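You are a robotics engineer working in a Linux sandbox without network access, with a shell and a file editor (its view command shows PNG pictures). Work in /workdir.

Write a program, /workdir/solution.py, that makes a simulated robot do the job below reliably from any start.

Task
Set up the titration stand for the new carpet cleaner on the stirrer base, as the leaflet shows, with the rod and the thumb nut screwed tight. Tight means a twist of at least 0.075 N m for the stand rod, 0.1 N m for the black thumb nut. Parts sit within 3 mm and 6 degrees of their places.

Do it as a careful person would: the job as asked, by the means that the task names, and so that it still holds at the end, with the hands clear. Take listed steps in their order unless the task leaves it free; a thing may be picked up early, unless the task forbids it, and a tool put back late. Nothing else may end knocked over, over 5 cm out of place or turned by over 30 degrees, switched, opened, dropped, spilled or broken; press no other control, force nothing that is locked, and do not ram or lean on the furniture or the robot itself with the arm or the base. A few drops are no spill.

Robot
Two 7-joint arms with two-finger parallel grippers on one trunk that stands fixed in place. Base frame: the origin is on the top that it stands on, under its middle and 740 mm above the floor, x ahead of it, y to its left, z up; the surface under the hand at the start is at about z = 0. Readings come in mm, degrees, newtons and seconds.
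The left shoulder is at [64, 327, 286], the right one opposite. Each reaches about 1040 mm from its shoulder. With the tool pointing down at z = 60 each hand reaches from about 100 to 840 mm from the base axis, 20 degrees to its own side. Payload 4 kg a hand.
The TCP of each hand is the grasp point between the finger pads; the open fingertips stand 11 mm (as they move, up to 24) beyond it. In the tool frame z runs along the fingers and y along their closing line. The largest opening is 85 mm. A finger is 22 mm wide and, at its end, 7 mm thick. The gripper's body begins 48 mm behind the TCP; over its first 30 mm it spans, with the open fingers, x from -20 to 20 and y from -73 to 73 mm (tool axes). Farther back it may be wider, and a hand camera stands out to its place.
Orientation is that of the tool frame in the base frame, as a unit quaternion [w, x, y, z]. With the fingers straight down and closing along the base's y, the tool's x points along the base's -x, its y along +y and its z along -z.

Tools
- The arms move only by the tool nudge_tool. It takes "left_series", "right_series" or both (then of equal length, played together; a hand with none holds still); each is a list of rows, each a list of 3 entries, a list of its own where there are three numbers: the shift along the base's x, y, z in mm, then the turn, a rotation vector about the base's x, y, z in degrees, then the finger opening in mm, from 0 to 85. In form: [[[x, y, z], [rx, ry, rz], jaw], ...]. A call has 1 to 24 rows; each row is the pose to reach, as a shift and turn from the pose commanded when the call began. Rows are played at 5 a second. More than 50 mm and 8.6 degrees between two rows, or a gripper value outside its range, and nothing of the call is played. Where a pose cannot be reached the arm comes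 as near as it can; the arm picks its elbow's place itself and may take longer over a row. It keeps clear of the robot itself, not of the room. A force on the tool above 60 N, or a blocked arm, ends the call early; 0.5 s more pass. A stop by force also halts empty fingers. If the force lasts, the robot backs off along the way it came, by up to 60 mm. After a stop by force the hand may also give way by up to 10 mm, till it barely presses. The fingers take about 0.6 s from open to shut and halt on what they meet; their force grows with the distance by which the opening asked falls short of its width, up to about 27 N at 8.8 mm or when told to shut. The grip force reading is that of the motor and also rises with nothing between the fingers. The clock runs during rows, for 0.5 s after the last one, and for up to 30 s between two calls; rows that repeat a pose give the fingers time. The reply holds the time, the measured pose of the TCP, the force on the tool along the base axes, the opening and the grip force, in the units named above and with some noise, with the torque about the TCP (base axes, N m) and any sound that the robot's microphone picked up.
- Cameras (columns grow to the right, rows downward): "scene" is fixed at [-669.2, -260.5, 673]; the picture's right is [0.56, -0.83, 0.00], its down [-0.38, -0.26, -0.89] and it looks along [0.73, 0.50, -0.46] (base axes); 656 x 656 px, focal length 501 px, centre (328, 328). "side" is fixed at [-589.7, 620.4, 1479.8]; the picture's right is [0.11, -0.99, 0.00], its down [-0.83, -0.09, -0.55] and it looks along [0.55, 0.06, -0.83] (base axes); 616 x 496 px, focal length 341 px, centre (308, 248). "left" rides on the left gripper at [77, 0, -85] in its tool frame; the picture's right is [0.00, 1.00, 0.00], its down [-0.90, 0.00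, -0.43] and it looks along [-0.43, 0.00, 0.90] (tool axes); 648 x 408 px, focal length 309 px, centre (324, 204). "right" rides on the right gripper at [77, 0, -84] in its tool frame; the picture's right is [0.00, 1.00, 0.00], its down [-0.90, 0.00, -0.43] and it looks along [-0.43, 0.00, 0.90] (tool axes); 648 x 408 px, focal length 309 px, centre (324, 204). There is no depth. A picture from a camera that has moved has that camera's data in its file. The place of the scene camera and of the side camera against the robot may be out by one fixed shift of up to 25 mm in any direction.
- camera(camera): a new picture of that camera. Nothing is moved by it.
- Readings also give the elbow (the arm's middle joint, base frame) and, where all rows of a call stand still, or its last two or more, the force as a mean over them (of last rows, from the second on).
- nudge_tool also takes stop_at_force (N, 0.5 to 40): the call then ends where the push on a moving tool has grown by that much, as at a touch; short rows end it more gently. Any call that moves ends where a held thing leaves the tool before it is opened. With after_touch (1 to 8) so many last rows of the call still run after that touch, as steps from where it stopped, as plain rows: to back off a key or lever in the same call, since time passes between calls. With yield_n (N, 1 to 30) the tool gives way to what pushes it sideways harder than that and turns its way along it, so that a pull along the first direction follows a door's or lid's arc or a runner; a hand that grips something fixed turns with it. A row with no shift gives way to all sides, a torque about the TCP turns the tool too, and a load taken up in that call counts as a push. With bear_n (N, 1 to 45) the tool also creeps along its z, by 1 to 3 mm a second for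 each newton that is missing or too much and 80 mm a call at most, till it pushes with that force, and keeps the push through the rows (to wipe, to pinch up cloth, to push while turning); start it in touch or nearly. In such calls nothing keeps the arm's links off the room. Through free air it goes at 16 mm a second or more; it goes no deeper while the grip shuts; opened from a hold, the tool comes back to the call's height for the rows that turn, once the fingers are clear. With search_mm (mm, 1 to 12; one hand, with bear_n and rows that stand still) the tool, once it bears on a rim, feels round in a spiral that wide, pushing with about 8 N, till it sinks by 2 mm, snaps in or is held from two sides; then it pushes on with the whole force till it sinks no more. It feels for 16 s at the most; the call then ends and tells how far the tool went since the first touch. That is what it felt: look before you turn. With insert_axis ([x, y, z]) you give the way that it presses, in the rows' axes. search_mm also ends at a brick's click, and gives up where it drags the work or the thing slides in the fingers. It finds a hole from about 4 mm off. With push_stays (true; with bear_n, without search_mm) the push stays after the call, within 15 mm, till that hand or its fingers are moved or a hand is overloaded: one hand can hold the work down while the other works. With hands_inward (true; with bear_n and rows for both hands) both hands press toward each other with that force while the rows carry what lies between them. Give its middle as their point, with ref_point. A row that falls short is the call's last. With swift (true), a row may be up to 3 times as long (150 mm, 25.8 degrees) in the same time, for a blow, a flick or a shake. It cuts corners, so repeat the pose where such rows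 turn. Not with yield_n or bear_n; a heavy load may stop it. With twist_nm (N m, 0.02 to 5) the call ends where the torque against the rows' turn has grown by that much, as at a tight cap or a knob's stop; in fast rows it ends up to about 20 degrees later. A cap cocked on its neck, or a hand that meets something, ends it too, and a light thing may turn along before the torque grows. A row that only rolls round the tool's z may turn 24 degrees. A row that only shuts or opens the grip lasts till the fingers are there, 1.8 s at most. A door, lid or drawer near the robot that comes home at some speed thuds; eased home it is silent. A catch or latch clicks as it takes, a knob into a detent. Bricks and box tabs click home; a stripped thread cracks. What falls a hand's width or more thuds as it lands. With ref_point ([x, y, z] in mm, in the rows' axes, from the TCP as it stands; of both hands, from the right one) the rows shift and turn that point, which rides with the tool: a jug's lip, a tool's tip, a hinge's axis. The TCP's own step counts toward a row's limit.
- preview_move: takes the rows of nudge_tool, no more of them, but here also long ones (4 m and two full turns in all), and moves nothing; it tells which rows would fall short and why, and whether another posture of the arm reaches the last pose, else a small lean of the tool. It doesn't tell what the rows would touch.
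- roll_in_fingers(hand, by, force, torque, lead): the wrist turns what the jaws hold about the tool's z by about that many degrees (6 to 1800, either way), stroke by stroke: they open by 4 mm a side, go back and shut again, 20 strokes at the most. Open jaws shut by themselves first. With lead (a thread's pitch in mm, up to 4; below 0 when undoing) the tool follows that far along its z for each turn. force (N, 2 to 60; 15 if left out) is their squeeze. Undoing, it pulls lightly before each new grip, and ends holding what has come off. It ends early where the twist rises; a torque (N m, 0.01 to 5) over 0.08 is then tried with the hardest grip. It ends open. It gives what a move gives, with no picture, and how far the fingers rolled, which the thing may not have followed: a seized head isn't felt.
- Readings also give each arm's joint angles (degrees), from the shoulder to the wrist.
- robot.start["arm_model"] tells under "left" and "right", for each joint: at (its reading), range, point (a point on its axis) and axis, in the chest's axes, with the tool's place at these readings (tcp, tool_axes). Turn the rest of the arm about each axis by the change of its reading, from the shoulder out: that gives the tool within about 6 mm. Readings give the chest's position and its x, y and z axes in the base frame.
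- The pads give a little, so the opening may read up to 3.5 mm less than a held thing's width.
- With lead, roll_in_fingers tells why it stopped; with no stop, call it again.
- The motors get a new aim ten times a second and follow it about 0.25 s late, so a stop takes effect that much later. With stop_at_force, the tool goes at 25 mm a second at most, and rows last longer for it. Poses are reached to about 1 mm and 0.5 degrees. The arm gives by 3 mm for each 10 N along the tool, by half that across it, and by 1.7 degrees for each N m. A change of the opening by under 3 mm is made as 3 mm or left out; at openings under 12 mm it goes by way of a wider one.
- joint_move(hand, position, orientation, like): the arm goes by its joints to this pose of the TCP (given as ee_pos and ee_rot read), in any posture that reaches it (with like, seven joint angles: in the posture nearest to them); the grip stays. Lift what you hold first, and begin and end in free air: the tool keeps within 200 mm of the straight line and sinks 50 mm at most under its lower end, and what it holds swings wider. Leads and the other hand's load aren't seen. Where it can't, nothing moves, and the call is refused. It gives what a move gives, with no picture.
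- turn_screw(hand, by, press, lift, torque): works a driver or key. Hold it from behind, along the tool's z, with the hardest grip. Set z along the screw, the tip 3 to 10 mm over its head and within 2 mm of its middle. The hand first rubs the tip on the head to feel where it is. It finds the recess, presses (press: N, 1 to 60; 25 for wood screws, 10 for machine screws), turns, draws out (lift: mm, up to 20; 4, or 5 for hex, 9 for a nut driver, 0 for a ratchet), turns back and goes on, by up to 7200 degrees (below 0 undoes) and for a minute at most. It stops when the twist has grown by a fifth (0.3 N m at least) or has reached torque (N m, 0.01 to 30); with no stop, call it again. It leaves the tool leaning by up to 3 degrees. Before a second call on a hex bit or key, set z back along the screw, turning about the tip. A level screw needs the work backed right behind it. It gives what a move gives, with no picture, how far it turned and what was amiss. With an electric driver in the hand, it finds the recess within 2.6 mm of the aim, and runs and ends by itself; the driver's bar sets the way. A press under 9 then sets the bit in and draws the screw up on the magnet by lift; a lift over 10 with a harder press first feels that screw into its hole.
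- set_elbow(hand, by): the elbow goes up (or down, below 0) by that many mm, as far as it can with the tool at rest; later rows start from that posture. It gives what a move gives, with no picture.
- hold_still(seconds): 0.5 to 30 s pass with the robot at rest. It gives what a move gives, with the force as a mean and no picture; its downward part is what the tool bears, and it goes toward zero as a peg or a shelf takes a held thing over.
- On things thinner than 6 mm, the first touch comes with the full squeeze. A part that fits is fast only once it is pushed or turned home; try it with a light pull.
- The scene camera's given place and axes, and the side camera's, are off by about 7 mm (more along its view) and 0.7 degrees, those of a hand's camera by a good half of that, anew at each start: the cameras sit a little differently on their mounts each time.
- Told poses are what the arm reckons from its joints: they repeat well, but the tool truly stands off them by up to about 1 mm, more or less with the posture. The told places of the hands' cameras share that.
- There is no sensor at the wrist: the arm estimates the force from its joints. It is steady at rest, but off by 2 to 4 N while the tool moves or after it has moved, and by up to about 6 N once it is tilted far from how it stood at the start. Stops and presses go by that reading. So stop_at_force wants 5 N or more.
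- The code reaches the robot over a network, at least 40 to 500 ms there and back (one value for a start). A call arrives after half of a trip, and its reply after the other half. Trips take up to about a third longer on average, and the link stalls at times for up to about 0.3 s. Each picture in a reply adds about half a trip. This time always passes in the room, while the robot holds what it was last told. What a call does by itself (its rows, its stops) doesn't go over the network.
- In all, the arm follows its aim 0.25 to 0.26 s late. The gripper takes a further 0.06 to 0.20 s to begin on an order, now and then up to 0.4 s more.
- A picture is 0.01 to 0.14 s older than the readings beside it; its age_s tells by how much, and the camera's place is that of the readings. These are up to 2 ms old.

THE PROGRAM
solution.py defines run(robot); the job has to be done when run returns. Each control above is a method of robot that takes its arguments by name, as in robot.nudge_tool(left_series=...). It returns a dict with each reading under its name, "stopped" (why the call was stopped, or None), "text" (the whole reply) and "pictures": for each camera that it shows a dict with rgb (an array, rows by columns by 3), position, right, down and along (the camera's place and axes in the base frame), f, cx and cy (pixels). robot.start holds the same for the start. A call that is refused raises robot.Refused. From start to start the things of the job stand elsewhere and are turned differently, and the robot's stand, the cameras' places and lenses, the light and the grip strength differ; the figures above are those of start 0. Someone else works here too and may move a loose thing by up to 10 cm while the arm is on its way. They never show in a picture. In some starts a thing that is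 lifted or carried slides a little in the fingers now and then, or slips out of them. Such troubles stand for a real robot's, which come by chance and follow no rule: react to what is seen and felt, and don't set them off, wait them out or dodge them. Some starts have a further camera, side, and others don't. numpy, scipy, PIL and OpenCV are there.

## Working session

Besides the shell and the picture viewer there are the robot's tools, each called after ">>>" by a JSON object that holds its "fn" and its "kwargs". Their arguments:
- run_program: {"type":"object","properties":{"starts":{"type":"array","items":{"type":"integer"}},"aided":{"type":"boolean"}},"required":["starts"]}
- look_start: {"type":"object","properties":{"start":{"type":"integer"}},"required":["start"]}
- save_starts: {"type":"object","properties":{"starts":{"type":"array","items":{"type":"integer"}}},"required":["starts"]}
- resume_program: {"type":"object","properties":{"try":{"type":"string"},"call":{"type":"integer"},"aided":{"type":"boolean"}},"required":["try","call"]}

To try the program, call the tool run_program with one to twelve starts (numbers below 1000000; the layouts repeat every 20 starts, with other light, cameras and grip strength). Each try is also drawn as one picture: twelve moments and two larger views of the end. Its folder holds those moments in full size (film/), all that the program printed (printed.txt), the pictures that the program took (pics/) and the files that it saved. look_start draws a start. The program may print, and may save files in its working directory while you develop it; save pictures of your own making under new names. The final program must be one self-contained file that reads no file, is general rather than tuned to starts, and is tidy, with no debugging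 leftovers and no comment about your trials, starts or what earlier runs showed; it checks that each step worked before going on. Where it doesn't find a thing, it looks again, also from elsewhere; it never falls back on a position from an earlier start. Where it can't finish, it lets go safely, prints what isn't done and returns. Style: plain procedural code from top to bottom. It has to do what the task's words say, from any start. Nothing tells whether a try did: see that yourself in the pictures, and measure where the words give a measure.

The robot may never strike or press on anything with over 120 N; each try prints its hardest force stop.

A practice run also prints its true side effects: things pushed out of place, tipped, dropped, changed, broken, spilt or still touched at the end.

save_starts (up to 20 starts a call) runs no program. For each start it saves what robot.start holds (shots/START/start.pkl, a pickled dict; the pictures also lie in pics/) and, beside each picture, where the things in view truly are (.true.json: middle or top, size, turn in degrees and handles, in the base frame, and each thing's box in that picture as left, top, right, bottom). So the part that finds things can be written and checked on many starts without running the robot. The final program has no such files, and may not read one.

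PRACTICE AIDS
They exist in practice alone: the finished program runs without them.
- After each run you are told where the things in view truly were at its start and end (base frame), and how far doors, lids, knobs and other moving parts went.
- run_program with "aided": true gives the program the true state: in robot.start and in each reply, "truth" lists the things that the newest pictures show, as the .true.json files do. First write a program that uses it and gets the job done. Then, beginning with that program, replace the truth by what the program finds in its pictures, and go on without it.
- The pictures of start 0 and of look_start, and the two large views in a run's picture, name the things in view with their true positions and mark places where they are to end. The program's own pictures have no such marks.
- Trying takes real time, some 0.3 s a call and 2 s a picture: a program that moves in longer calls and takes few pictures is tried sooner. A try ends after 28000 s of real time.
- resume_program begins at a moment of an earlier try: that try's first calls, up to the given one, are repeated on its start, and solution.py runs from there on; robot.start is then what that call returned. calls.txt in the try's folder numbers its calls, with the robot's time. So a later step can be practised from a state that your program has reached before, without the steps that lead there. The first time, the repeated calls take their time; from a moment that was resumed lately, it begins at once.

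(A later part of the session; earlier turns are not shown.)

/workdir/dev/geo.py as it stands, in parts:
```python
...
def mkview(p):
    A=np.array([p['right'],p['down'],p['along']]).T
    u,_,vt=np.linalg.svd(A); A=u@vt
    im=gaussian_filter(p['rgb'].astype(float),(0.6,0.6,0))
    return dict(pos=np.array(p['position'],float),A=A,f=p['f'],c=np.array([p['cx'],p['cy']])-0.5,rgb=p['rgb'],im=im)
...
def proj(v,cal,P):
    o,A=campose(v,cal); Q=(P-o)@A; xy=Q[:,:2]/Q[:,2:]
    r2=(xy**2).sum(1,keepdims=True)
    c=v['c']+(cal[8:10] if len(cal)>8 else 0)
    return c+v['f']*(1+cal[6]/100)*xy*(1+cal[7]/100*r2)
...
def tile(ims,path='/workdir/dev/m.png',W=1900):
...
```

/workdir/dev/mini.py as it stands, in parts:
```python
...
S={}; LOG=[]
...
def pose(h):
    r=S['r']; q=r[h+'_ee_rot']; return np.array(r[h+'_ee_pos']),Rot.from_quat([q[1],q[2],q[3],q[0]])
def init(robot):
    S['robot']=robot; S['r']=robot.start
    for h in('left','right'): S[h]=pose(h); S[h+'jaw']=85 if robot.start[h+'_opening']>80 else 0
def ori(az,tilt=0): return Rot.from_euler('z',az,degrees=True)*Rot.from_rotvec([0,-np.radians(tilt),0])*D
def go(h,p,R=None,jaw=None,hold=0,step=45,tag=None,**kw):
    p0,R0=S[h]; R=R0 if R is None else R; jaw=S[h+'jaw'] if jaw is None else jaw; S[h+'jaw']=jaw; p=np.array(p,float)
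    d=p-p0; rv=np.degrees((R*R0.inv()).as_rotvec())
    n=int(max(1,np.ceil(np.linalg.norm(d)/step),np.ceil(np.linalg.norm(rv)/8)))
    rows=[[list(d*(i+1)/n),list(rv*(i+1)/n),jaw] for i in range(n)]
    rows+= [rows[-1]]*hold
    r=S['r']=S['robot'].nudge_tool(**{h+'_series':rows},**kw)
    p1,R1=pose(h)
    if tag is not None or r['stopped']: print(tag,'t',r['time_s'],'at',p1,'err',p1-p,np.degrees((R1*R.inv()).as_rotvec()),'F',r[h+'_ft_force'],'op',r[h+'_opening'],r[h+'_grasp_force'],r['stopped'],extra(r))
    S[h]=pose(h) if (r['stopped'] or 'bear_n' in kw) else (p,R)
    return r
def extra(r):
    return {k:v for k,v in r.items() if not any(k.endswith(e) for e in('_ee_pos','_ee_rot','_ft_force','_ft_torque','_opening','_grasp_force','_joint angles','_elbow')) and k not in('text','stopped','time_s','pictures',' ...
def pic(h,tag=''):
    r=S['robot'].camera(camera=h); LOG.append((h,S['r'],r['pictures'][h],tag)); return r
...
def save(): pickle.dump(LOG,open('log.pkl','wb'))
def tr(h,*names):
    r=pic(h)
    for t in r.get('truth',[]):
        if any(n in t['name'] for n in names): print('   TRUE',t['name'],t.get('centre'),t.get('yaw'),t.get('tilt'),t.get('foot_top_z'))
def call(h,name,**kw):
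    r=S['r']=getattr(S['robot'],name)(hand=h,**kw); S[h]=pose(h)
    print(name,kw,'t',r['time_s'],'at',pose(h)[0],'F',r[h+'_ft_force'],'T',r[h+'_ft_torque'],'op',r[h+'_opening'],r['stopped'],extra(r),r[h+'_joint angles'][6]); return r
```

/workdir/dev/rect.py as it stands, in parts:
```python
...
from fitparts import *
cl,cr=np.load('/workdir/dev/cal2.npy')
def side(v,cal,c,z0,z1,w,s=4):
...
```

>>> {"fn": "run_program", "kwargs": {"starts": [2], "aided": true}}

```text
start 2: the program ran to its end; ended at 131 s after 18 calls; force stops 0; side effects: none; picture: runs/007_start2/film.png
truly, at the start (base frame, mm): titration beaker middle [365.0, 334.0, 41.0], turned 12.0 degrees; large stir bar middle [305.0, 44.0, 4.0], turned -113.0 degrees; long red spacer middle [151.0, 350.0, 41.0], turned -112.0 degrees; short black spacer middle [487.0, 271.0, 25.0], turned 32.0 degrees; electrode head middle [143.0, 167.0, 10.0], turned 117.0 degrees; plug-head pH electrode middle [355.0, -395.0, 77.0], turned -90.0 degrees; temperature probe middle [355.0, -445.0, 78.0], turned -90.0 degrees; short burette middle [359.0, -295.0, 140.0], turned -90.0 degrees; burette arm middle [442.0, 61.0, 6.0], turned -159.0 degrees; burette funnel middle [355.0, -345.0, 98.0], turned -90.0 degrees; green cleaner vial middle [373.0, 264.0, 33.0], turned 178.0 degrees; yellow cleaner vial middle [355.0, 405.0, 33.0], turned 38.0 degrees; stand rod middle [355.0, -245.0, 98.0], turned -90.0 degrees; black thumb nut middle [220.0, -259.0, 10.0], turned 174.0 degrees; leaflet middle [616.0, 75.0, 133.0], turned -90.0 degrees; titration stirrer base middle [308.0, -95.0, 75.0], turned -90.0 degrees
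truly, at the end (base frame, mm): titration beaker middle [365.0, 334.0, 41.0], turned 12.0 degrees; large stir bar middle [305.0, 44.0, 4.0], turned -113.0 degrees; long red spacer middle [151.0, 350.0, 41.0], turned -112.0 degrees; short black spacer middle [487.0, 271.0, 25.0], turned 32.0 degrees; electrode head middle [143.0, 167.0, 10.0], turned 117.0 degrees; plug-head pH electrode middle [355.0, -395.0, 77.0], turned -90.0 degrees; temperature probe middle [355.0, -445.0, 78.0], turned -90.0 degrees; short burette middle [359.0, -295.0, 140.0], turned -90.0 degrees; burette arm middle [442.0, 61.0, 6.0], turned -159.0 degrees; burette funnel middle [355.0, -345.0, 98.0], turned -90.0 degrees; green cleaner vial middle [373.0, 264.0, 33.0], turned 178.0 degrees; yellow cleaner vial middle [355.0, 405.0, 33.0], turned 38.0 degrees; stand rod middle [385.0, -95.0, 138.0], turned 170.0 degrees; black thumb nut middle [220.0, -259.0, 10.0], turned 174.0 degrees; titration stirrer base middle [309.0, -95.0, 75.0], turned -90.0 degrees; leaflet middle [616.0, 75.0, 133.0], turned -90.0 degrees
 [66.0, 249.0]
touch t 19.1 at [385.3 -94.9 200. ] err [ 0.5  0.5 10. ] [ 0.08 -0.08 -0.16] F [-1.0, -0.1, 2.2] op 12.0 42.8 stopped in row 8 (right hand): the force on the tool changed by as much as was asked; the commanded pose now lies on the row's line, as far along as the tool got {"right joints allow a turn about the tool's z of": [230.0, -190.0], 'stopped in row 8 (right hand)': "the force on the tool changed by as much as was asked; the commanded pose now lies on the row's line, as far along as the tool got"}
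   TRUE electrode head [143.0, 167.0, 10.0] 117.0 0 [0.0, 20.0]
   TRUE plug-head pH electrode [355.0, -395.0, 77.0] -90.0 0 [10.0, 144.0]
   TRUE stand rod [385.0, -95.0, 143.0] -90.0 0 [51.0, 234.0]
roll_in_fingers {'by': 720, 'force': 15, 'torque': 0.1, 'lead': 1.0} t 67.1 at [385.4 -95.5 197.4] F [-0.1, -1.7, -1.5] T [0.31, 0.08, -0.06] op 18.9 None {'left_mean force': [-0.86, 1.13, -0.76], 'right_mean force': [-0.15, -1.65, -1.45], 'fingers rolled': 720.0, 'strokes': 5} -123.1
   TRUE electrode head [143.0, 167.0, 10.0] 117.0 0 [0.0, 20.0]
   TRUE plug-head pH electrode [355.0, -395.0, 77.0] -90.0 0 [10.0, 144.0]
   TRUE stand rod [385.0, -95.0, 141.0] -91.0 0 [49.0, 232.0]
roll_in_fingers {'by': 1800, 'force': 15, 'torque': 0.1, 'lead': 1.0} t 130.8 at [385.1 -95.  193.4] F [-1.7, -1.4, -0.7] T [0.17, -0.11, -0.15] op 18.9 None {'left_mean force': [-0.84, 1.15, -0.7], 'right_mean force': [-1.72, -1.46, -0.63], 'fingers rolled': 820.0, 'strokes': 6} -175.2
   TRUE electrode head [143.0, 167.0, 10.0] 117.0 0 [0.0, 20.0]
   TRUE plug-head pH electrode [355.0, -395.0, 77.0] -90.0 0 [10.0, 144.0]
   TRUE stand rod [385.0, -95.0, 138.0] 170.0 0 [47.0, 230.0]
time_s: 130.8
left_ee_pos: [329.9, 249.8, 330.1]
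left_ee_rot: [0.001, 0.0, 1.0, 0.0]
left_ft_force: [-0.8, 1.1, -0.7]
left_mean force: [-0.84, 1.15, -0.7]
left_ft_torque: [-0.11, -0.21, -0.05]
left_opening: 85.2
left_grasp_force: 0.1
left_joint angles: [11.4, -3.5, -4.5, 105.6, -0.3, 77.8, 164.2]
left_elbow: [36.1, 339.9, 706.1]
right_ee_pos: [385.1, -95.0, 193.4]
right_ee_rot: [-0.005, 0.09, 0.996, 0.002]
right_ft_force: [-1.7, -1.4, -0.7]
right_mean force: [-1.72, -1.46, -0.63]
right_ft_torque: [0.17, -0.11, -0.15]
right_opening: 18.9
right_grasp_force: 0.1
right_joint angles: [86.6, 46.5, 89.4, 106.3, -47.9, 79.0, -175.2]
right_elbow: [90.1, -21.9, 571.1]
chest position: [-0.0, -0.1, 285.7]
chest axes: [[1.0, 0.0, 0.0], [0.0, 1.0, 0.0], [0.0, 0.0, 1.0]]
fingers rolled: 820.0
strokes: 6
```

```bash
cd /workdir; tail -4 runs/007_start2/calls.txt; cat dev/mini.py - > solution.py <<'E'
def run(robot):
    init(robot); h='right'; t=time.time()
    S['rightjaw']=22
    p=pose(h)[0]
    go(h,p,ori(-200),22,tag='back'); go(h,p,ori(-60),22,tag='back')
    call(h,'roll_in_fingers',by=1800,force=15,torque=0.1,lead=1.0); tr(h,'rod','base')
    print(S['r']['text'][-300:], time.time()-t)
    save()
E
```

```text
15 67.1 s roll_in_fingers
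16 67.3 s camera
17 130.8 s roll_in_fingers
18 130.9 s camera
```

>>> {"fn": "resume_program", "kwargs": {"try": "007_start2", "call": 18, "aided": true}}

```text
start 2: the program ran to its end; ended at 186 s after 4 calls; force stops 0; side effects: none; picture: runs/008_start2/film.png
truly, at the start (base frame, mm): titration beaker middle [365.0, 334.0, 41.0], turned 12.0 degrees; large stir bar middle [305.0, 44.0, 4.0], turned -113.0 degrees; long red spacer middle [151.0, 350.0, 41.0], turned -112.0 degrees; short black spacer middle [487.0, 271.0, 25.0], turned 32.0 degrees; electrode head middle [143.0, 167.0, 10.0], turned 117.0 degrees; plug-head pH electrode middle [355.0, -395.0, 77.0], turned -90.0 degrees; temperature probe middle [355.0, -445.0, 78.0], turned -90.0 degrees; short burette middle [359.0, -295.0, 140.0], turned -90.0 degrees; burette arm middle [442.0, 61.0, 6.0], turned -159.0 degrees; burette funnel middle [355.0, -345.0, 98.0], turned -90.0 degrees; green cleaner vial middle [373.0, 264.0, 33.0], turned 178.0 degrees; yellow cleaner vial middle [355.0, 405.0, 33.0], turned 38.0 degrees; stand rod middle [355.0, -245.0, 98.0], turned -90.0 degrees; black thumb nut middle [220.0, -259.0, 10.0], turned 174.0 degrees; leaflet middle [616.0, 75.0, 133.0], turned -90.0 degrees; titration stirrer base middle [308.0, -95.0, 75.0], turned -90.0 degrees
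truly, at the end (base frame, mm): titration beaker middle [365.0, 334.0, 41.0], turned 12.0 degrees; large stir bar middle [305.0, 44.0, 4.0], turned -113.0 degrees; long red spacer middle [151.0, 350.0, 41.0], turned -112.0 degrees; short black spacer middle [487.0, 271.0, 25.0], turned 32.0 degrees; electrode head middle [143.0, 167.0, 10.0], turned 117.0 degrees; plug-head pH electrode middle [355.0, -395.0, 77.0], turned -90.0 degrees; temperature probe middle [355.0, -445.0, 78.0], turned -90.0 degrees; short burette middle [359.0, -295.0, 140.0], turned -90.0 degrees; burette arm middle [442.0, 61.0, 6.0], turned -159.0 degrees; burette funnel middle [355.0, -345.0, 98.0], turned -90.0 degrees; green cleaner vial middle [373.0, 264.0, 33.0], turned 178.0 degrees; yellow cleaner vial middle [355.0, 405.0, 33.0], turned 38.0 degrees; stand rod middle [385.0, -95.0, 137.0], turned -84.0 degrees; black thumb nut middle [220.0, -259.0, 10.0], turned 174.0 degrees; titration stirrer base middle [309.0, -95.0, 75.0], turned -90.0 degrees; leaflet middle [616.0, 75.0, 133.0], turned -90.0 degrees
back t 136.3 at [384.6 -95.3 193.5] err [-0.2  0.1  0. ] [-0.21  0.15 -0.15] F [-0.1, -0.8, 0.0] op 22.0 0.1 None {"right joints allow a turn about the tool's z of": [190.0, -300.0]}
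back t 140.6 at [384.7 -95.3 193.5] err [-0.1  0.1  0. ] [-0.16 -0.04  0.16] F [-0.1, -0.5, -0.6] op 22.0 0.1 None {"right joints allow a turn about the tool's z of": [330.0, -160.0]}
roll_in_fingers {'by': 1800, 'force': 15, 'torque': 0.1, 'lead': 1.0} t 185.5 at [385.  -95.2 191.6] F [-0.6, -0.8, -0.7] T [-0.07, -0.01, 0.01] op 18.9 the twist at the wrist rose to the torque asked for {'left_mean force': [-0.88, 1.16, -0.73], 'right_mean force': [-0.52, -0.8, -0.68], 'fingers rolled': 606.0, 'strokes': 5} -86.8
   TRUE electrode head [143.0, 167.0, 10.0] 117.0 0 [0.0, 20.0]
   TRUE plug-head pH electrode [355.0, -395.0, 77.0] -90.0 0 [10.0, 144.0]
   TRUE stand rod [385.0, -95.0, 137.0] -84.0 0 [45.0, 228.0]
   TRUE titration stirrer base [309.0, -95.0, 75.0] -90.0 0 [0.0, 151.0]
 0.0
right_joint angles: [72.0, 25.1, 50.1, 106.3, -21.8, 58.9, -86.8]
right_elbow: [123.9, -159.0, 664.9]
chest position: [-0.0, -0.1, 285.7]
chest axes: [[1.0, 0.0, 0.0], [0.0, 1.0, 0.0], [0.0, 0.0, 1.0]]
fingers rolled: 606.0
strokes: 5
stopped: the twist at the wrist rose to the torque asked for 88.84255886077881
```

```bash
cd /workdir; cat runs/008_start2/calls.txt | tail -3; cat dev/mini.py - > solution.py <<'E'
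def run(robot):
    init(robot); h='right'; t=time.time()
    S['rightjaw']=22
    p=pose(h)[0]
    go(h,p+[0,0,130],jaw=30,tag='up'); go(h,[330,-330,360],ori(0),85,tag='away'); call(h,'set_elbow',by=200)
    go('left',[400,130,250],ori(90),30,tag='l'); call('left','set_elbow',by=200)
    R=ori(45,0); go(h,[330,-330,360],R,tag='r')
    R=ori(90,58); cam=np.array([400,-190,350.]); p=cam-R.apply([77,0,-85]); q=[p.tolist(),np.roll(R.as_quat(),1).tolist()]
    call(h,'joint_move',position=q[0],orientation=q[1]); pic(h,'hand'); print(S['r']['right_joint angles'])
    go('left',[400,130,250],ori(180),30,tag='l'); pic(h,'hand')
    go('left',[400,130,250],ori(270),85,tag='l'); pic(h,'hand')
    go('left',[400,130,250],ori(270),8,hold=4); pic(h,'hand')
    call(h,'joint_move',position=[330,-330,360],orientation=np.roll(ori(0).as_quat(),1).tolist())
    h='left'
    R=ori(190,35); z=R.apply([0,0,1]); G=np.array([150.3,350.7,69]); P=G-12*z
    go(h,[330,330,250],ori(190),45,tag='a')
    go(h,P+[30,5,60],R,45,tag='pre'); tr(h,'red')
    go(h,P,R,45,step=15,tag='at'); tr(h,'red')
    go(h,P,R,0,hold=2,tag='grip'); tr(h,'red')
    go(h,P+[30,0,100],R,tag='lift');  go(h,[350,250,330],R,tag='lift'); tr(h,'red')
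    R=ori(235,35); z=R.apply([0,0,1]); P=np.array([385.6,-95.1,69+45])-12*z
    go(h,P+[0,0,195],R,hold=1,tag='over'); tr(h,'red','rod')
    go(h,P+[0,0,165],R,step=5,stop_at_force=6,tag='thread'); tr(h,'red')
    r=go(h,P+[0,0,-3],R,step=10,stop_at_force=6,tag='down'); tr(h,'red')
    print(time.time()-t)
    save()
E
```

```text
20 140.6 s nudge_tool
21 185.5 s roll_in_fingers
22 185.7 s camera
```

>>> {"fn": "resume_program", "kwargs": {"try": "008_start2", "call": 22, "aided": true}}

```text
start 2: the program ran to its end; ended at 242 s after 31 calls; force stops 0; side effects: ti long is still touched; picture: runs/009_start2/film.png
truly, at the start (base frame, mm): titration beaker middle [365.0, 334.0, 41.0], turned 12.0 degrees; large stir bar middle [305.0, 44.0, 4.0], turned -113.0 degrees; long red spacer middle [151.0, 350.0, 41.0], turned -112.0 degrees; short black spacer middle [487.0, 271.0, 25.0], turned 32.0 degrees; electrode head middle [143.0, 167.0, 10.0], turned 117.0 degrees; plug-head pH electrode middle [355.0, -395.0, 77.0], turned -90.0 degrees; temperature probe middle [355.0, -445.0, 78.0], turned -90.0 degrees; short burette middle [359.0, -295.0, 140.0], turned -90.0 degrees; burette arm middle [442.0, 61.0, 6.0], turned -159.0 degrees; burette funnel middle [355.0, -345.0, 98.0], turned -90.0 degrees; green cleaner vial middle [373.0, 264.0, 33.0], turned 178.0 degrees; yellow cleaner vial middle [355.0, 405.0, 33.0], turned 38.0 degrees; stand rod middle [355.0, -245.0, 98.0], turned -90.0 degrees; black thumb nut middle [220.0, -259.0, 10.0], turned 174.0 degrees; leaflet middle [616.0, 75.0, 133.0], turned -90.0 degrees; titration stirrer base middle [308.0, -95.0, 75.0], turned -90.0 degrees
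truly, at the end (base frame, mm): titration beaker middle [365.0, 334.0, 41.0], turned 12.0 degrees; large stir bar middle [305.0, 44.0, 4.0], turned -113.0 degrees; long red spacer middle [385.0, -94.0, 103.0], turned -62.0 degrees; short black spacer middle [487.0, 271.0, 25.0], turned 32.0 degrees; electrode head middle [143.0, 167.0, 10.0], turned 117.0 degrees; plug-head pH electrode middle [355.0, -395.0, 77.0], turned -90.0 degrees; temperature probe middle [355.0, -445.0, 78.0], turned -90.0 degrees; short burette middle [359.0, -295.0, 140.0], turned -90.0 degrees; burette arm middle [442.0, 61.0, 6.0], turned -159.0 degrees; burette funnel middle [355.0, -345.0, 98.0], turned -90.0 degrees; green cleaner vial middle [373.0, 264.0, 33.0], turned 178.0 degrees; yellow cleaner vial middle [355.0, 405.0, 33.0], turned 38.0 degrees; stand rod middle [385.0, -95.0, 137.0], turned -84.0 degrees; black thumb nut middle [220.0, -259.0, 10.0], turned 174.0 degrees; titration stirrer base middle [309.0, -95.0, 75.0], turned -90.0 degrees; leaflet middle [616.0, 75.0, 133.0], turned -90.0 degrees
truly, parts that move: light switch rocker turns from -7 (shut) to 7 (open) degrees: 7 at the start, 7 to 7 on the way, 7 at the end
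24] F [-1.1, 1.1, 1.1] op 44.9 0.0 None {"left joints allow a turn about the tool's z of": [290.0, -240.0]}
   TRUE long red spacer [151.0, 350.0, 41.0] -112.0 0 [0.0, 81.0]
at t 223.8 at [156.6 352.7  79.3] err [-0.48  0.8   0.47] [-0.03 -0.21 -0.24] F [-1.8, 0.8, 0.5] op 44.9 0.0 None {"left joints allow a turn about the tool's z of": [280.0, -280.0]}
   TRUE long red spacer [151.0, 350.0, 41.0] -112.0 0 [0.0, 81.0]
grip t 225.8 at [156.7 352.7  78.9] err [-0.38  0.8   0.07] [-0.03 -0.21 -0.24] F [-1.8, 0.2, 0.4] op 22.8 42.5 None {'left_mean force': [-1.81, 0.21, 0.54], 'right_mean force': [0.62, 0.21, 0.27], "left joints allow a turn about the tool's z of": [280.0, -280.0]}
   TRUE long red spacer [151.0, 352.0, 41.0] -107.0 1 [0.0, 82.0]
lift t 227.3 at [186.7 352.3 179.6] err [-0.38  0.4   0.77] [ 0.09 -0.31 -0.27] F [-1.9, -0.1, 0.2] op 22.8 42.8 None {"left joints allow a turn about the tool's z of": [180.0, -210.0]}
lift t 229.2 at [349.2 250.  329.7] err [-0.8  0.  -0.3] [ 0.09 -0.31 -0.27] F [-0.9, 1.3, -1.1] op 22.8 43.0 None {"left joints allow a turn about the tool's z of": [200.0, -190.0]}
   TRUE long red spacer [344.0, 249.0, 291.0] -107.0 0 [251.0, 332.0]
over t 232.0 at [389.  -89.6 319.1] err [-0.55 -0.14  0.27] [-0.   -0.13 -0.17] F [-2.1, 3.6, 0.4] op 22.8 42.7 None {"left joints allow a turn about the tool's z of": [260.0, -110.0]}
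   TRUE long red spacer [386.0, -93.0, 281.0] -62.0 0 [240.0, 321.0]
   TRUE electrode head [143.0, 167.0, 10.0] 117.0 0 [0.0, 20.0]
   TRUE plug-head pH electrode [355.0, -395.0, 77.0] -90.0 0 [10.0, 144.0]
   TRUE stand rod [385.0, -95.0, 137.0] -84.0 0 [45.0, 228.0]
thread t 234.2 at [389.6 -89.2 288.5] err [ 0.05  0.26 -0.33] [ 0.05 -0.23 -0.15] F [-4.4, 1.4, -1.6] op 22.8 42.8 None {"left joints allow a turn about the tool's z of": [320.0, -120.0]}
   TRUE long red spacer [386.0, -93.0, 250.0] -62.0 0 [209.0, 291.0]
down t 241.5 at [388.4 -90.2 141.1] err [-1.15 -0.74 20.27] [ 0.05 -0.23 -0.15] F [-0.8, -0.1, -0.4] op 22.8 43.1 stopped in row 16 (left hand): the force on the tool changed by as much as was asked; the commanded pose now lies on the row's line, as far along as the tool got {"left joints allow a turn about the tool's z of": [320.0, -130.0], 'stopped in row 16 (left hand)': "the force on the tool changed by as much as was asked; the commanded pose now lies on the row's line, as far along as the tool got"}
   TRUE long red spacer [385.0, -94.0, 103.0] -62.0 0 [62.0, 143.0]
89.8134377002716
```

```bash
cd /workdir; head -14 runs/009_start2/printed.txt | cut -c1-330 | sed 's/{"[a-z]* joints allow a turn about the tool.s z of"://'; python3 - <<'E'
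import pickle,cv2,numpy as np,sys
sys.path.insert(0,'dev')
from geo import *
L=pickle.load(open('runs/009_start2/log.pkl','rb'))
cl,cr=np.load('dev/cal2.npy')
ims=[]
for k in range(4):
    v=mkview(L[k][2]); r=L[k][1]; q=r['left_ee_rot']; R=Rot.from_quat([*q[1:],q[0]]).as_matrix(); p=np.array(r['left_ee_pos'])
    ax=0 if k in(0,2,3) else 1
    ax=int(np.argmax(np.abs(R[0,:2])))
    s=2;a,z=np.meshgrid(np.arange(-115,115,1/s),np.arange(-230,30,1/s))
    P=p+a[...,None]*R[:,ax]+z[...,None]*R[:,2]; px=proj(v,cr,P.reshape(-1,3)).reshape(*a.shape,2).astype(np.float32)
    im=cv2.remap(v['rgb'],px[...,0],px[...,1],cv2.INTER_CUBIC)[:,:,::-1].copy(); im=(255*(im/255)**.7).astype(np.uint8)
    for zz in range(-220,30,20): y=(zz+230)*s; cv2.putText(im,'-'+str(zz).replace('-',' '),(0,y+4),0,.35,(0,255,255))
    for aa in range(-100,110,20): x=(aa+115)*s; cv2.line(im,(x,510),(x,520),(0,255,255)); cv2.putText(im,str(aa),(x-10,506),0,.33,(0,255,255))
    cv2.putText(im,'xy'[ax],(60,20),0,.7,(0,255,255)); ims.append(im)
ims+=[L[k][2]['rgb'][:,:,::-1] for k in (5,8,10)]
tile(ims,W=1960)
E
```

```text
up t 187.1 at [384.6 -95.4 322.5] err [-0.1 -0.1  0.9] [ 0.02 -0.16  0.  ] F [0.4, -0.1, 0.3] op 30.0 0.1 None  [120.0, -280.0]}
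away t 191.8 at [ 329.9 -329.5  360.1] err [-0.1  0.5  0.1] [0.11 0.11 0.11] F [-1.0, -1.5, 0.5] op 85.2 0.0 None  [0.0, -350.0]}
set_elbow {'by': 200} t 192.8 at [ 329.9 -329.5  360. ] F [-1.0, -1.4, 0.5] T [0.18, 0.02, 0.16] op 85.2 None {'right hand out of reach, approached as far as the arm can': 'row 1'} -175.3
l t 195.9 at [400.3 129.8 249.9] err [ 0.3 -0.2 -0.1] [ 0.32 -0.    0.  ] F [-4.2, 1.6, -1.6] op 30.8 0.1 None  [180.0, -300.0]}
set_elbow {'by': 200} t 196.9 at [400.3 129.8 249.9] F [-3.5, 2.0, -1.0] T [-0.29, -0.44, 0.11] op 30.8 None {'left hand out of reach, approached as far as the arm can': 'row 1'} 57.8
r t 198.8 at [ 329.7 -330.   360. ] err [-0.3  0.   0. ] [-0.06 -0.15  0.03] F [1.3, -0.6, -0.6] op 85.2 0.1 None  [40.0, -310.0]}
joint_move {'position': [400.0, -77.11212848074699, 370.2565659442224], 'orientation': [0.34281217006065995, -0.618449525877659, 0.6184495258776591, 0.3428121700606599]} t 202.9 at [400.1 -77.2 370.6] F [0.1, -1.3, -0.7] T [0.14, -0.13, 0.03] op 85.2 None {} -66.5
[-31.2, 13.1, -35.3, 110.6, -55.9, 68.2, -66.5]
l t 206.3 at [400.  130.4 249.7] err [ 0.   0.4 -0.3] [-0.23 -0.23  0.  ] F [-3.0, 1.7, -1.5] op 30.8 0.1 None  [270.0, -210.0]}
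l t 209.7 at [399.6 130.3 250.1] err [-0.4  0.3  0.1] [ 0.32 -0.    0.16] F [-1.4, 2.1, -1.8] op 85.2 0.0 None  [360.0, -120.0]}
joint_move {'position': [330, -330, 360], 'orientation': [0.0, 0.0, 1.0, 0.0]} t 217.3 at [ 329.9 -330.1  360.2] F [0.8, 0.2, 0.3] T [0.0, 0.27, -0.04] op 85.2 None {} -139.7
a t 220.0 at [329.3 330.6 249.9] err [-0.7  0.6 -0.1] [-0.31 -0.37 -0.02] F [-2.7, 0.3, -0.9] op 44.9 0.0 None  [270.0, -160.0]}
pre t 221.8 at [186.1 357.3 139.2] err [-0.98  0.4   0.37] [-0.05 -0.06 -0.24] F [-1.1, 1.1, 1.1] op 44.9 0.0 None  [290.0, -240.0]}
   TRUE long red spacer [151.0, 350.0, 41.0] -112.0 0 [0.0, 81.0]
```

View /workdir/dev/m.png

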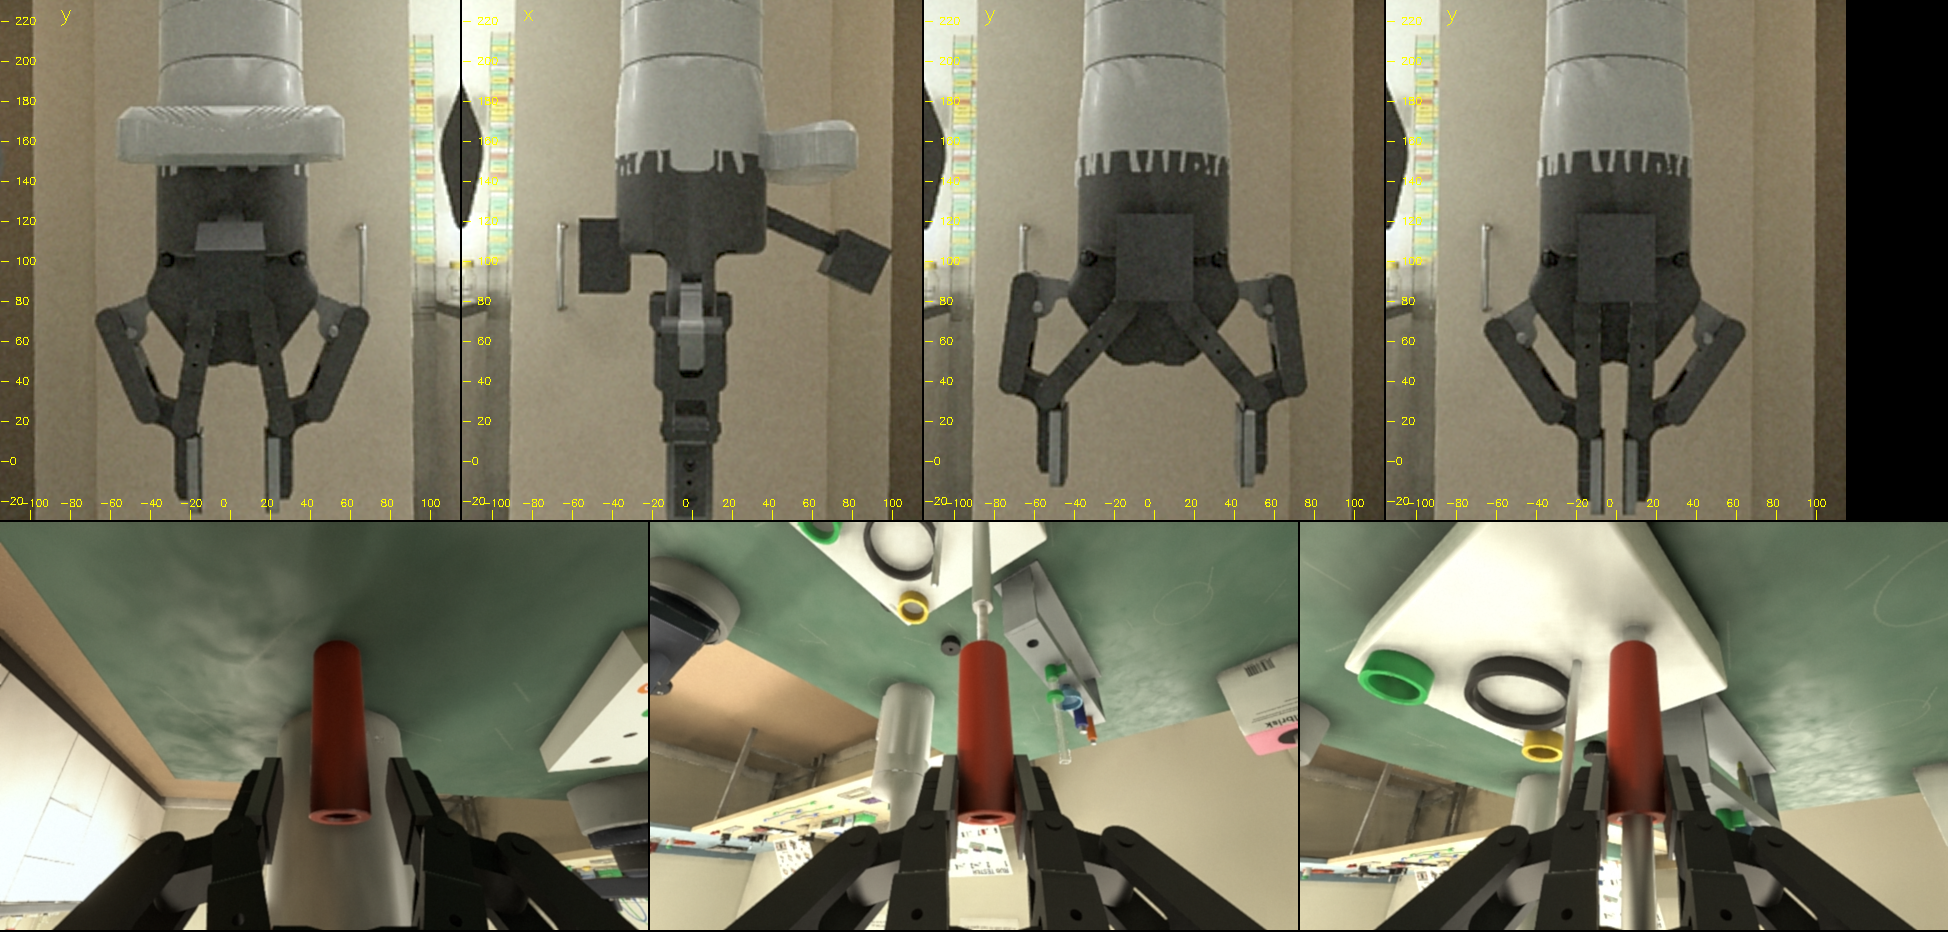

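```bash
cd /workdir; tail -1 runs/009_start2/calls.txt; python3 - <<'E'
import re
s=open('dev/mini.py').read()
s=s.replace("""r[h+'_grasp_force'],r['stopped'],extra(r))""","""(r['stopped'] or '')[:18],extra(r) or '')""")
s=s.replace("""and k not in('text',""","""and 'allow' not in k and 'mean' not in k and 'stopped in' not in k and k not in('text',""")
s=s.replace("if any(n in t['name'] for n in names)","if any(t['name'].endswith(n) for n in names)")
open('dev/mini.py','w').write(s)
E
cat dev/mini.py - > solution.py <<'E'
def run(robot):
    init(robot); h='left'; t=time.time()
    p,R=pose(h)
    go(h,p+[0,0,-22],step=4,stop_at_force=8,tag='down')
    p=pose(h)[0]; go(h,p,jaw=40,hold=1); z=R.apply([0,0,1])
    go(h,p-60*z); go(h,p-60*z+[0,0,130]); tr(h,'red spacer')
    R=ori(147); go(h,[365.3,334,250],R,80); go(h,[365.3,334,150]); tr(h,'beaker')
    go(h,[365.3,334,80],step=15); go(h,[365.3,334,80],jaw=50,hold=2,tag='grip'); tr(h,'beaker')
    go(h,[365.3,334,260]); R=ori(45); go(h,[295.2,-95,260],R); go(h,[295.2,-95,150],hold=1,tag='hov'); tr(h,'beaker')
    go(h,[295.2,-95,121],step=5,stop_at_force=6,tag='down'); p=pose(h)[0]
    go(h,p,jaw=75,hold=1); go(h,p+[0,0,130]); tr(h,'beaker')
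    R=ori(67); go(h,[305.3,44,250],R,28); go(h,[305.3,44,70]); tr(h,'bar')
    go(h,[305.3,44,10],step=5,stop_at_force=6,tag='table'); p=pose(h)[0]
    go(h,p+[0,0,2.5]); go(h,p+[0,0,2.5],jaw=0,hold=2,tag='grip'); tr(h,'bar')
    go(h,[305,44,260]); R=ori(90); go(h,[295.2,-95,260],R); go(h,[295.2,-95,160],hold=1); tr(h,'bar')
    go(h,[295.2,-95,113],step=5,stop_at_force=6,tag='in'); tr(h,'bar','beaker'); p=pose(h)[0]
    r=go(h,p,jaw=15,hold=1,tag='rel'); tr(h,'bar'); go(h,p+[0,0,70]); tr(h,'bar','beaker')
    robot.hold_still(seconds=3); tr(h,'bar')
    print(time.time()-t)
    save()
E
```

```text
53 241.7 s camera
```

>>> {"fn": "resume_program", "kwargs": {"try": "009_start2", "call": 53, "aided": true}}

```text
start 2: the program ran to its end; ended at 294 s after 38 calls; force stops 0; side effects: none; picture: runs/010_start2/film.png
truly, at the start (base frame, mm): titration beaker middle [365.0, 334.0, 41.0], turned 12.0 degrees; large stir bar middle [305.0, 44.0, 4.0], turned -113.0 degrees; long red spacer middle [151.0, 350.0, 41.0], turned -112.0 degrees; short black spacer middle [487.0, 271.0, 25.0], turned 32.0 degrees; electrode head middle [143.0, 167.0, 10.0], turned 117.0 degrees; plug-head pH electrode middle [355.0, -395.0, 77.0], turned -90.0 degrees; temperature probe middle [355.0, -445.0, 78.0], turned -90.0 degrees; short burette middle [359.0, -295.0, 140.0], turned -90.0 degrees; burette arm middle [442.0, 61.0, 6.0], turned -159.0 degrees; burette funnel middle [355.0, -345.0, 98.0], turned -90.0 degrees; green cleaner vial middle [373.0, 264.0, 33.0], turned 178.0 degrees; yellow cleaner vial middle [355.0, 405.0, 33.0], turned 38.0 degrees; stand rod middle [355.0, -245.0, 98.0], turned -90.0 degrees; black thumb nut middle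 [220.0, -259.0, 10.0], turned 174.0 degrees; leaflet middle [616.0, 75.0, 133.0], turned -90.0 degrees; titration stirrer base middle [308.0, -95.0, 75.0], turned -90.0 degrees
truly, at the end (base frame, mm): titration beaker middle [295.0, -94.0, 86.0], turned -90.0 degrees; large stir bar middle [295.0, -97.0, 53.0], turned -90.0 degrees; long red spacer middle [385.0, -94.0, 86.0], turned -61.0 degrees; short black spacer middle [487.0, 271.0, 25.0], turned 32.0 degrees; electrode head middle [143.0, 167.0, 10.0], turned 117.0 degrees; plug-head pH electrode middle [355.0, -395.0, 77.0], turned -90.0 degrees; temperature probe middle [355.0, -445.0, 78.0], turned -90.0 degrees; short burette middle [359.0, -295.0, 140.0], turned -90.0 degrees; burette arm middle [442.0, 61.0, 6.0], turned -159.0 degrees; burette funnel middle [355.0, -345.0, 98.0], turned -90.0 degrees; green cleaner vial middle [373.0, 264.0, 33.0], turned 178.0 degrees; yellow cleaner vial middle [355.0, 405.0, 33.0], turned 38.0 degrees; stand rod middle [385.0, -95.0, 137.0], turned -84.0 degrees; black thumb nut middle [220.0, -259.0, 10.0], turned 174.0 degrees; titration stirrer base middle [309.0, -95.0, 75.0], turned -90.0 degrees; leaflet middle [616.0, 75.0, 133.0], turned -90.0 degrees
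down t 244.1 at [388.7 -90.4 124.1] err [ 0.4 -0.2  4.8] [-0.08 -0.16 -0.05] F [-3.7, -2.3, 0.1] op 22.8 stopped in row 6 ( 
   TRUE long red spacer [385.0, -94.0, 86.0] -61.0 0 [45.0, 126.0]
   TRUE titration beaker [365.0, 334.0, 41.0] 12.0 0 [0.0, 81.0]
grip t 256.6 at [365.7 335.2  80.6] err [0.4 1.2 0.6] [ 0.11 -0.03  0.23] F [-2.4, 2.3, -1.3] op 60.5  
   TRUE titration beaker [366.0, 335.0, 41.0] 12.0 0 [0.0, 81.0]
hov t 263.4 at [296.1 -93.6 149.7] err [ 0.9  1.4 -0.3] [-0.17 -0.19  0.03] F [-2.6, 1.1, -1.8] op 60.5  
   TRUE titration beaker [295.0, -94.0, 110.0] -90.0 0 [69.0, 150.0]
down t 265.8 at [296.1 -94.  125.7] err [0.9 1.  4.7] [-0.11 -0.04  0.03] F [-2.1, 2.8, 0.5] op 60.5 stopped in row 6 ( 
   TRUE titration beaker [295.0, -94.0, 86.0] -90.0 0 [45.0, 126.0]
   TRUE large stir bar [305.0, 44.0, 4.0] -113.0 0 [0.0, 8.0]
table t 275.4 at [305.   43.7  24.1] err [-0.3 -0.3 14.1] [ 0.06 -0.1   0.32] F [-0.1, 3.5, 2.3] op 27.9 stopped in row 11  
grip t 278.1 at [305.1  43.7  26. ] err [ 0.1  0.  -0.6] [0. 0. 0.] F [0.4, 2.8, -0.8] op 8.5  
   TRUE large stir bar [305.0, 44.0, 4.0] -113.0 0 [0.0, 8.0]
   TRUE large stir bar [295.0, -94.0, 138.0] -90.0 0 [134.0, 142.0]
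in t 286.3 at [295.4 -94.  112.4] err [ 0.2  1.  -0.6] [-0.16  0.   -0.16] F [-1.1, 2.6, -0.1] op 8.5  
   TRUE titration beaker [295.0, -94.0, 86.0] -90.0 0 [45.0, 126.0]
   TRUE large stir bar [295.0, -94.0, 91.0] -90.0 0 [87.0, 95.0]
rel t 287.7 at [295.4 -93.6 112.5] err [0.  0.4 0.1] [-0.24 -0.08 -0.16] F [-1.6, 1.9, 1.1] op 15.2  
   TRUE large stir bar [295.0, -97.0, 53.0] -90.0 0 [49.0, 57.0]
   TRUE titration beaker [295.0, -94.0, 86.0] -90.0 0 [45.0, 126.0]
   TRUE large stir bar [295.0, -97.0, 53.0] -90.0 0 [49.0, 57.0]
   TRUE large stir bar [295.0, -97.0, 53.0] -90.0 0 [49.0, 57.0]
82.02928400039673
```

```bash
cd /workdir; tail -1 runs/010_start2/calls.txt; cat >> dev/mini.py <<'E'
def pp(h,name,p,az,jaw,q,az2,above,top=330,close=0,via=None,rel=True,lift=None):
    p=np.array(p,float); q=np.array(q,float)
    go(h,[*p[:2],top],ori(az),jaw); go(h,p+[0,0,50]); go(h,p,step=15); go(h,p,jaw=close,hold=2,tag='grip '+name); pic(h,name)
    go(h,p+[0,0,lift or 40],step=15); go(h,[*p[:2],top]); go(h,[*q[:2],top],ori(az2)); go(h,q+[0,0,above],hold=1); tr(h,name)
    r=go(h,q+[0,0,-4],step=max(5,above/20),stop_at_force=8,tag='down'); 
    if pose(h)[0][2]>q[2]+2.5:
        tr(h,name); p0=pose(h)[0]
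        r=S['r']=S['robot'].nudge_tool(**{h+'_series':[[[0,0,0],[0,0,0],close]]*3},bear_n=8,search_mm=3); S[h]=pose(h); print('search',pose(h)[0]-p0,r['stopped'],extra(r))
        r=go(h,[*pose(h)[0][:2],q[2]-4],step=max(5,above/20),stop_at_force=8,tag='down2')
    if rel:
        p=pose(h)[0]; go(h,p,jaw=jaw,hold=1); go(h,[*p[:2],top]); tr(h,name)
E
cat dev/mini.py - > solution.py <<'E'
def run(robot):
    init(robot); t=time.time()
    p,R=pose('left'); go('left',[*p[:2],330],jaw=40); go('left',[380,300,330],ori(90))
    h='right'
    go(h,[330,-200,330],ori(100),80); go(h,[300,50,330],ori(180))
    pp(h,'electrode head',[143,167,27],207,80,[333.3,-95.2,27+126],360,108,top=300,close=45)
    go(h,[355,-300,330],ori(270))
    pp(h,'pH electrode',[354.7,-395,136],270,36,[286.3,-80.8,188],270,90,top=330,lift=100)
    pp(h,'probe',[354.7,-445,136],270,32,[286.3,-110.6,188],270,86,top=330,lift=100)
    go(h,[355,-330,330])
    print(time.time()-t)
    save()
E
```

```text
91 293.4 s camera
```

>>> {"fn": "resume_program", "kwargs": {"try": "010_start2", "call": 91, "aided": true}}

```text
start 2: the program ran to its end; ended at 382 s after 48 calls; force stops 0; side effects: none; picture: runs/011_start2/film.png
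truly, at the start (base frame, mm): titration beaker middle [365.0, 334.0, 41.0], turned 12.0 degrees; large stir bar middle [305.0, 44.0, 4.0], turned -113.0 degrees; long red spacer middle [151.0, 350.0, 41.0], turned -112.0 degrees; short black spacer middle [487.0, 271.0, 25.0], turned 32.0 degrees; electrode head middle [143.0, 167.0, 10.0], turned 117.0 degrees; plug-head pH electrode middle [355.0, -395.0, 77.0], turned -90.0 degrees; temperature probe middle [355.0, -445.0, 78.0], turned -90.0 degrees; short burette middle [359.0, -295.0, 140.0], turned -90.0 degrees; burette arm middle [442.0, 61.0, 6.0], turned -159.0 degrees; burette funnel middle [355.0, -345.0, 98.0], turned -90.0 degrees; green cleaner vial middle [373.0, 264.0, 33.0], turned 178.0 degrees; yellow cleaner vial middle [355.0, 405.0, 33.0], turned 38.0 degrees; stand rod middle [355.0, -245.0, 98.0], turned -90.0 degrees; black thumb nut middle [220.0, -259.0, 10.0], turned 174.0 degrees; leaflet middle [616.0, 75.0, 133.0], turned -90.0 degrees; titration stirrer base middle [308.0, -95.0, 75.0], turned -90.0 degrees
truly, at the end (base frame, mm): titration beaker middle [296.0, -94.0, 86.0], turned -90.0 degrees; large stir bar middle [296.0, -97.0, 53.0], turned -90.0 degrees; long red spacer middle [385.0, -94.0, 86.0], turned -61.0 degrees; short black spacer middle [487.0, 271.0, 25.0], turned 32.0 degrees; electrode head middle [333.0, -95.0, 136.0], turned -90.0 degrees; plug-head pH electrode middle [287.0, -80.0, 129.0], turned -90.0 degrees; temperature probe middle [287.0, -110.0, 130.0], turned -90.0 degrees; short burette middle [359.0, -295.0, 140.0], turned -90.0 degrees; burette arm middle [442.0, 61.0, 6.0], turned -159.0 degrees; burette funnel middle [355.0, -345.0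, 98.0], turned -90.0 degrees; green cleaner vial middle [373.0, 264.0, 33.0], turned 178.0 degrees; yellow cleaner vial middle [355.0, 405.0, 33.0], turned 38.0 degrees; stand rod middle [385.0, -95.0, 137.0], turned -84.0 degrees; black thumb nut middle [220.0, -259.0, 10.0], turned 174.0 degrees; light switch rocker middle [735.0, 350.0, 453.0], turned to 7.0 degrees (shut -7.0, open 7.0); titration stirrer base middle [309.0, -95.0, 75.0], turned -90.0 degrees
truly, parts that move: light switch rocker turns from -7 (shut) to 7 (open) degrees: 7 at the start, 7 to 7 on the way, 7 at the end
grip electrode head t 310.4 at [143.1 166.6  27.2] err [ 0.1 -0.4  0.2] [-0.   -0.    0.07] F [-0.3, -1.4, 0.6] op 58.0  
   TRUE electrode head [334.0, -95.0, 243.0] -90.0 0 [233.0, 253.0]
down t 325.6 at [333.  -94.6 153.9] err [-0.3  0.6  4.9] [ 0.    0.11 -0.11] F [-0.8, -1.3, 1.8] op 58.0 stopped in row 21  
   TRUE electrode head [333.0, -95.0, 136.0] -90.0 0 [126.0, 146.0]
grip pH electrode t 338.0 at [ 355.2 -395.6  135.6] err [ 0.5 -0.6 -0.4] [-0.08  0.08  0.16] F [-0.9, -1.1, -0.2] op 17.6  
   TRUE plug-head pH electrode [287.0, -81.0, 219.0] -90.0 0 [152.0, 286.0]
down t 351.8 at [286.5 -81.2 187.8] err [ 0.2 -0.4  3.8] [-0.24  0.08  0.16] F [0.2, -2.2, 2.4] op 17.6 stopped in row 19  
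   TRUE plug-head pH electrode [287.0, -81.0, 129.0] -90.0 0 [62.0, 196.0]
grip probe t 362.5 at [ 354.3 -444.9  136. ] err [-0.4  0.1  0. ] [ 0.16 -0.    0.16] F [-0.4, -0.1, 1.4] op 13.7  
   TRUE temperature probe [286.0, -110.0, 216.0] -90.0 0 [152.0, 280.0]
down t 376.3 at [ 287.  -110.4  188.4] err [0.7 0.2 4.4] [ 0.24 -0.08  0.  ] F [-1.0, -1.3, 1.3] op 13.7 stopped in row 18  
   TRUE temperature probe [287.0, -110.0, 130.0] -90.0 0 [66.0, 194.0]
156.9221613407135
```

```bash
cd /workdir; tail -1 runs/011_start2/calls.txt; cat dev/mini.py - > solution.py <<'E'
def run(robot):
    init(robot); t=time.time()
    h='left'
    pp(h,'black spacer',[487.2,270.5,55],45,45,[385.3,-95.5,55+146],90,88,top=330)
    go(h,[380,250,330])
    h='right'
    pp(h,'burette',[354.7,-295,218],270,34,[312.8,-95.1,218+52],270,60,top=345,lift=50)
    go(h,[355,-330,345])
    h='left'
    pp(h,'burette arm',[442.3,61.3,25],111,50,[349.6,-95.5,25+195],180,86,top=345)
    go(h,[380,250,345],ori(120))
    h='right'
    pp(h,'nut',[220,-258.5,28],270,50,[384.8,-95.3,28+224],300,10,top=345,rel=False); tr(h,'nut')
    print(time.time()-t)
    for k in range(2):
        r=call(h,'roll_in_fingers',by=1800,force=15,torque=0.13,lead=1.0); tr(h,'nut')
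        if r['stopped']: break
        go(h,pose(h)[0],ori(300),38)
    print(time.time()-t)
    save()
E
```

```text
139 381.7 s nudge_tool
```

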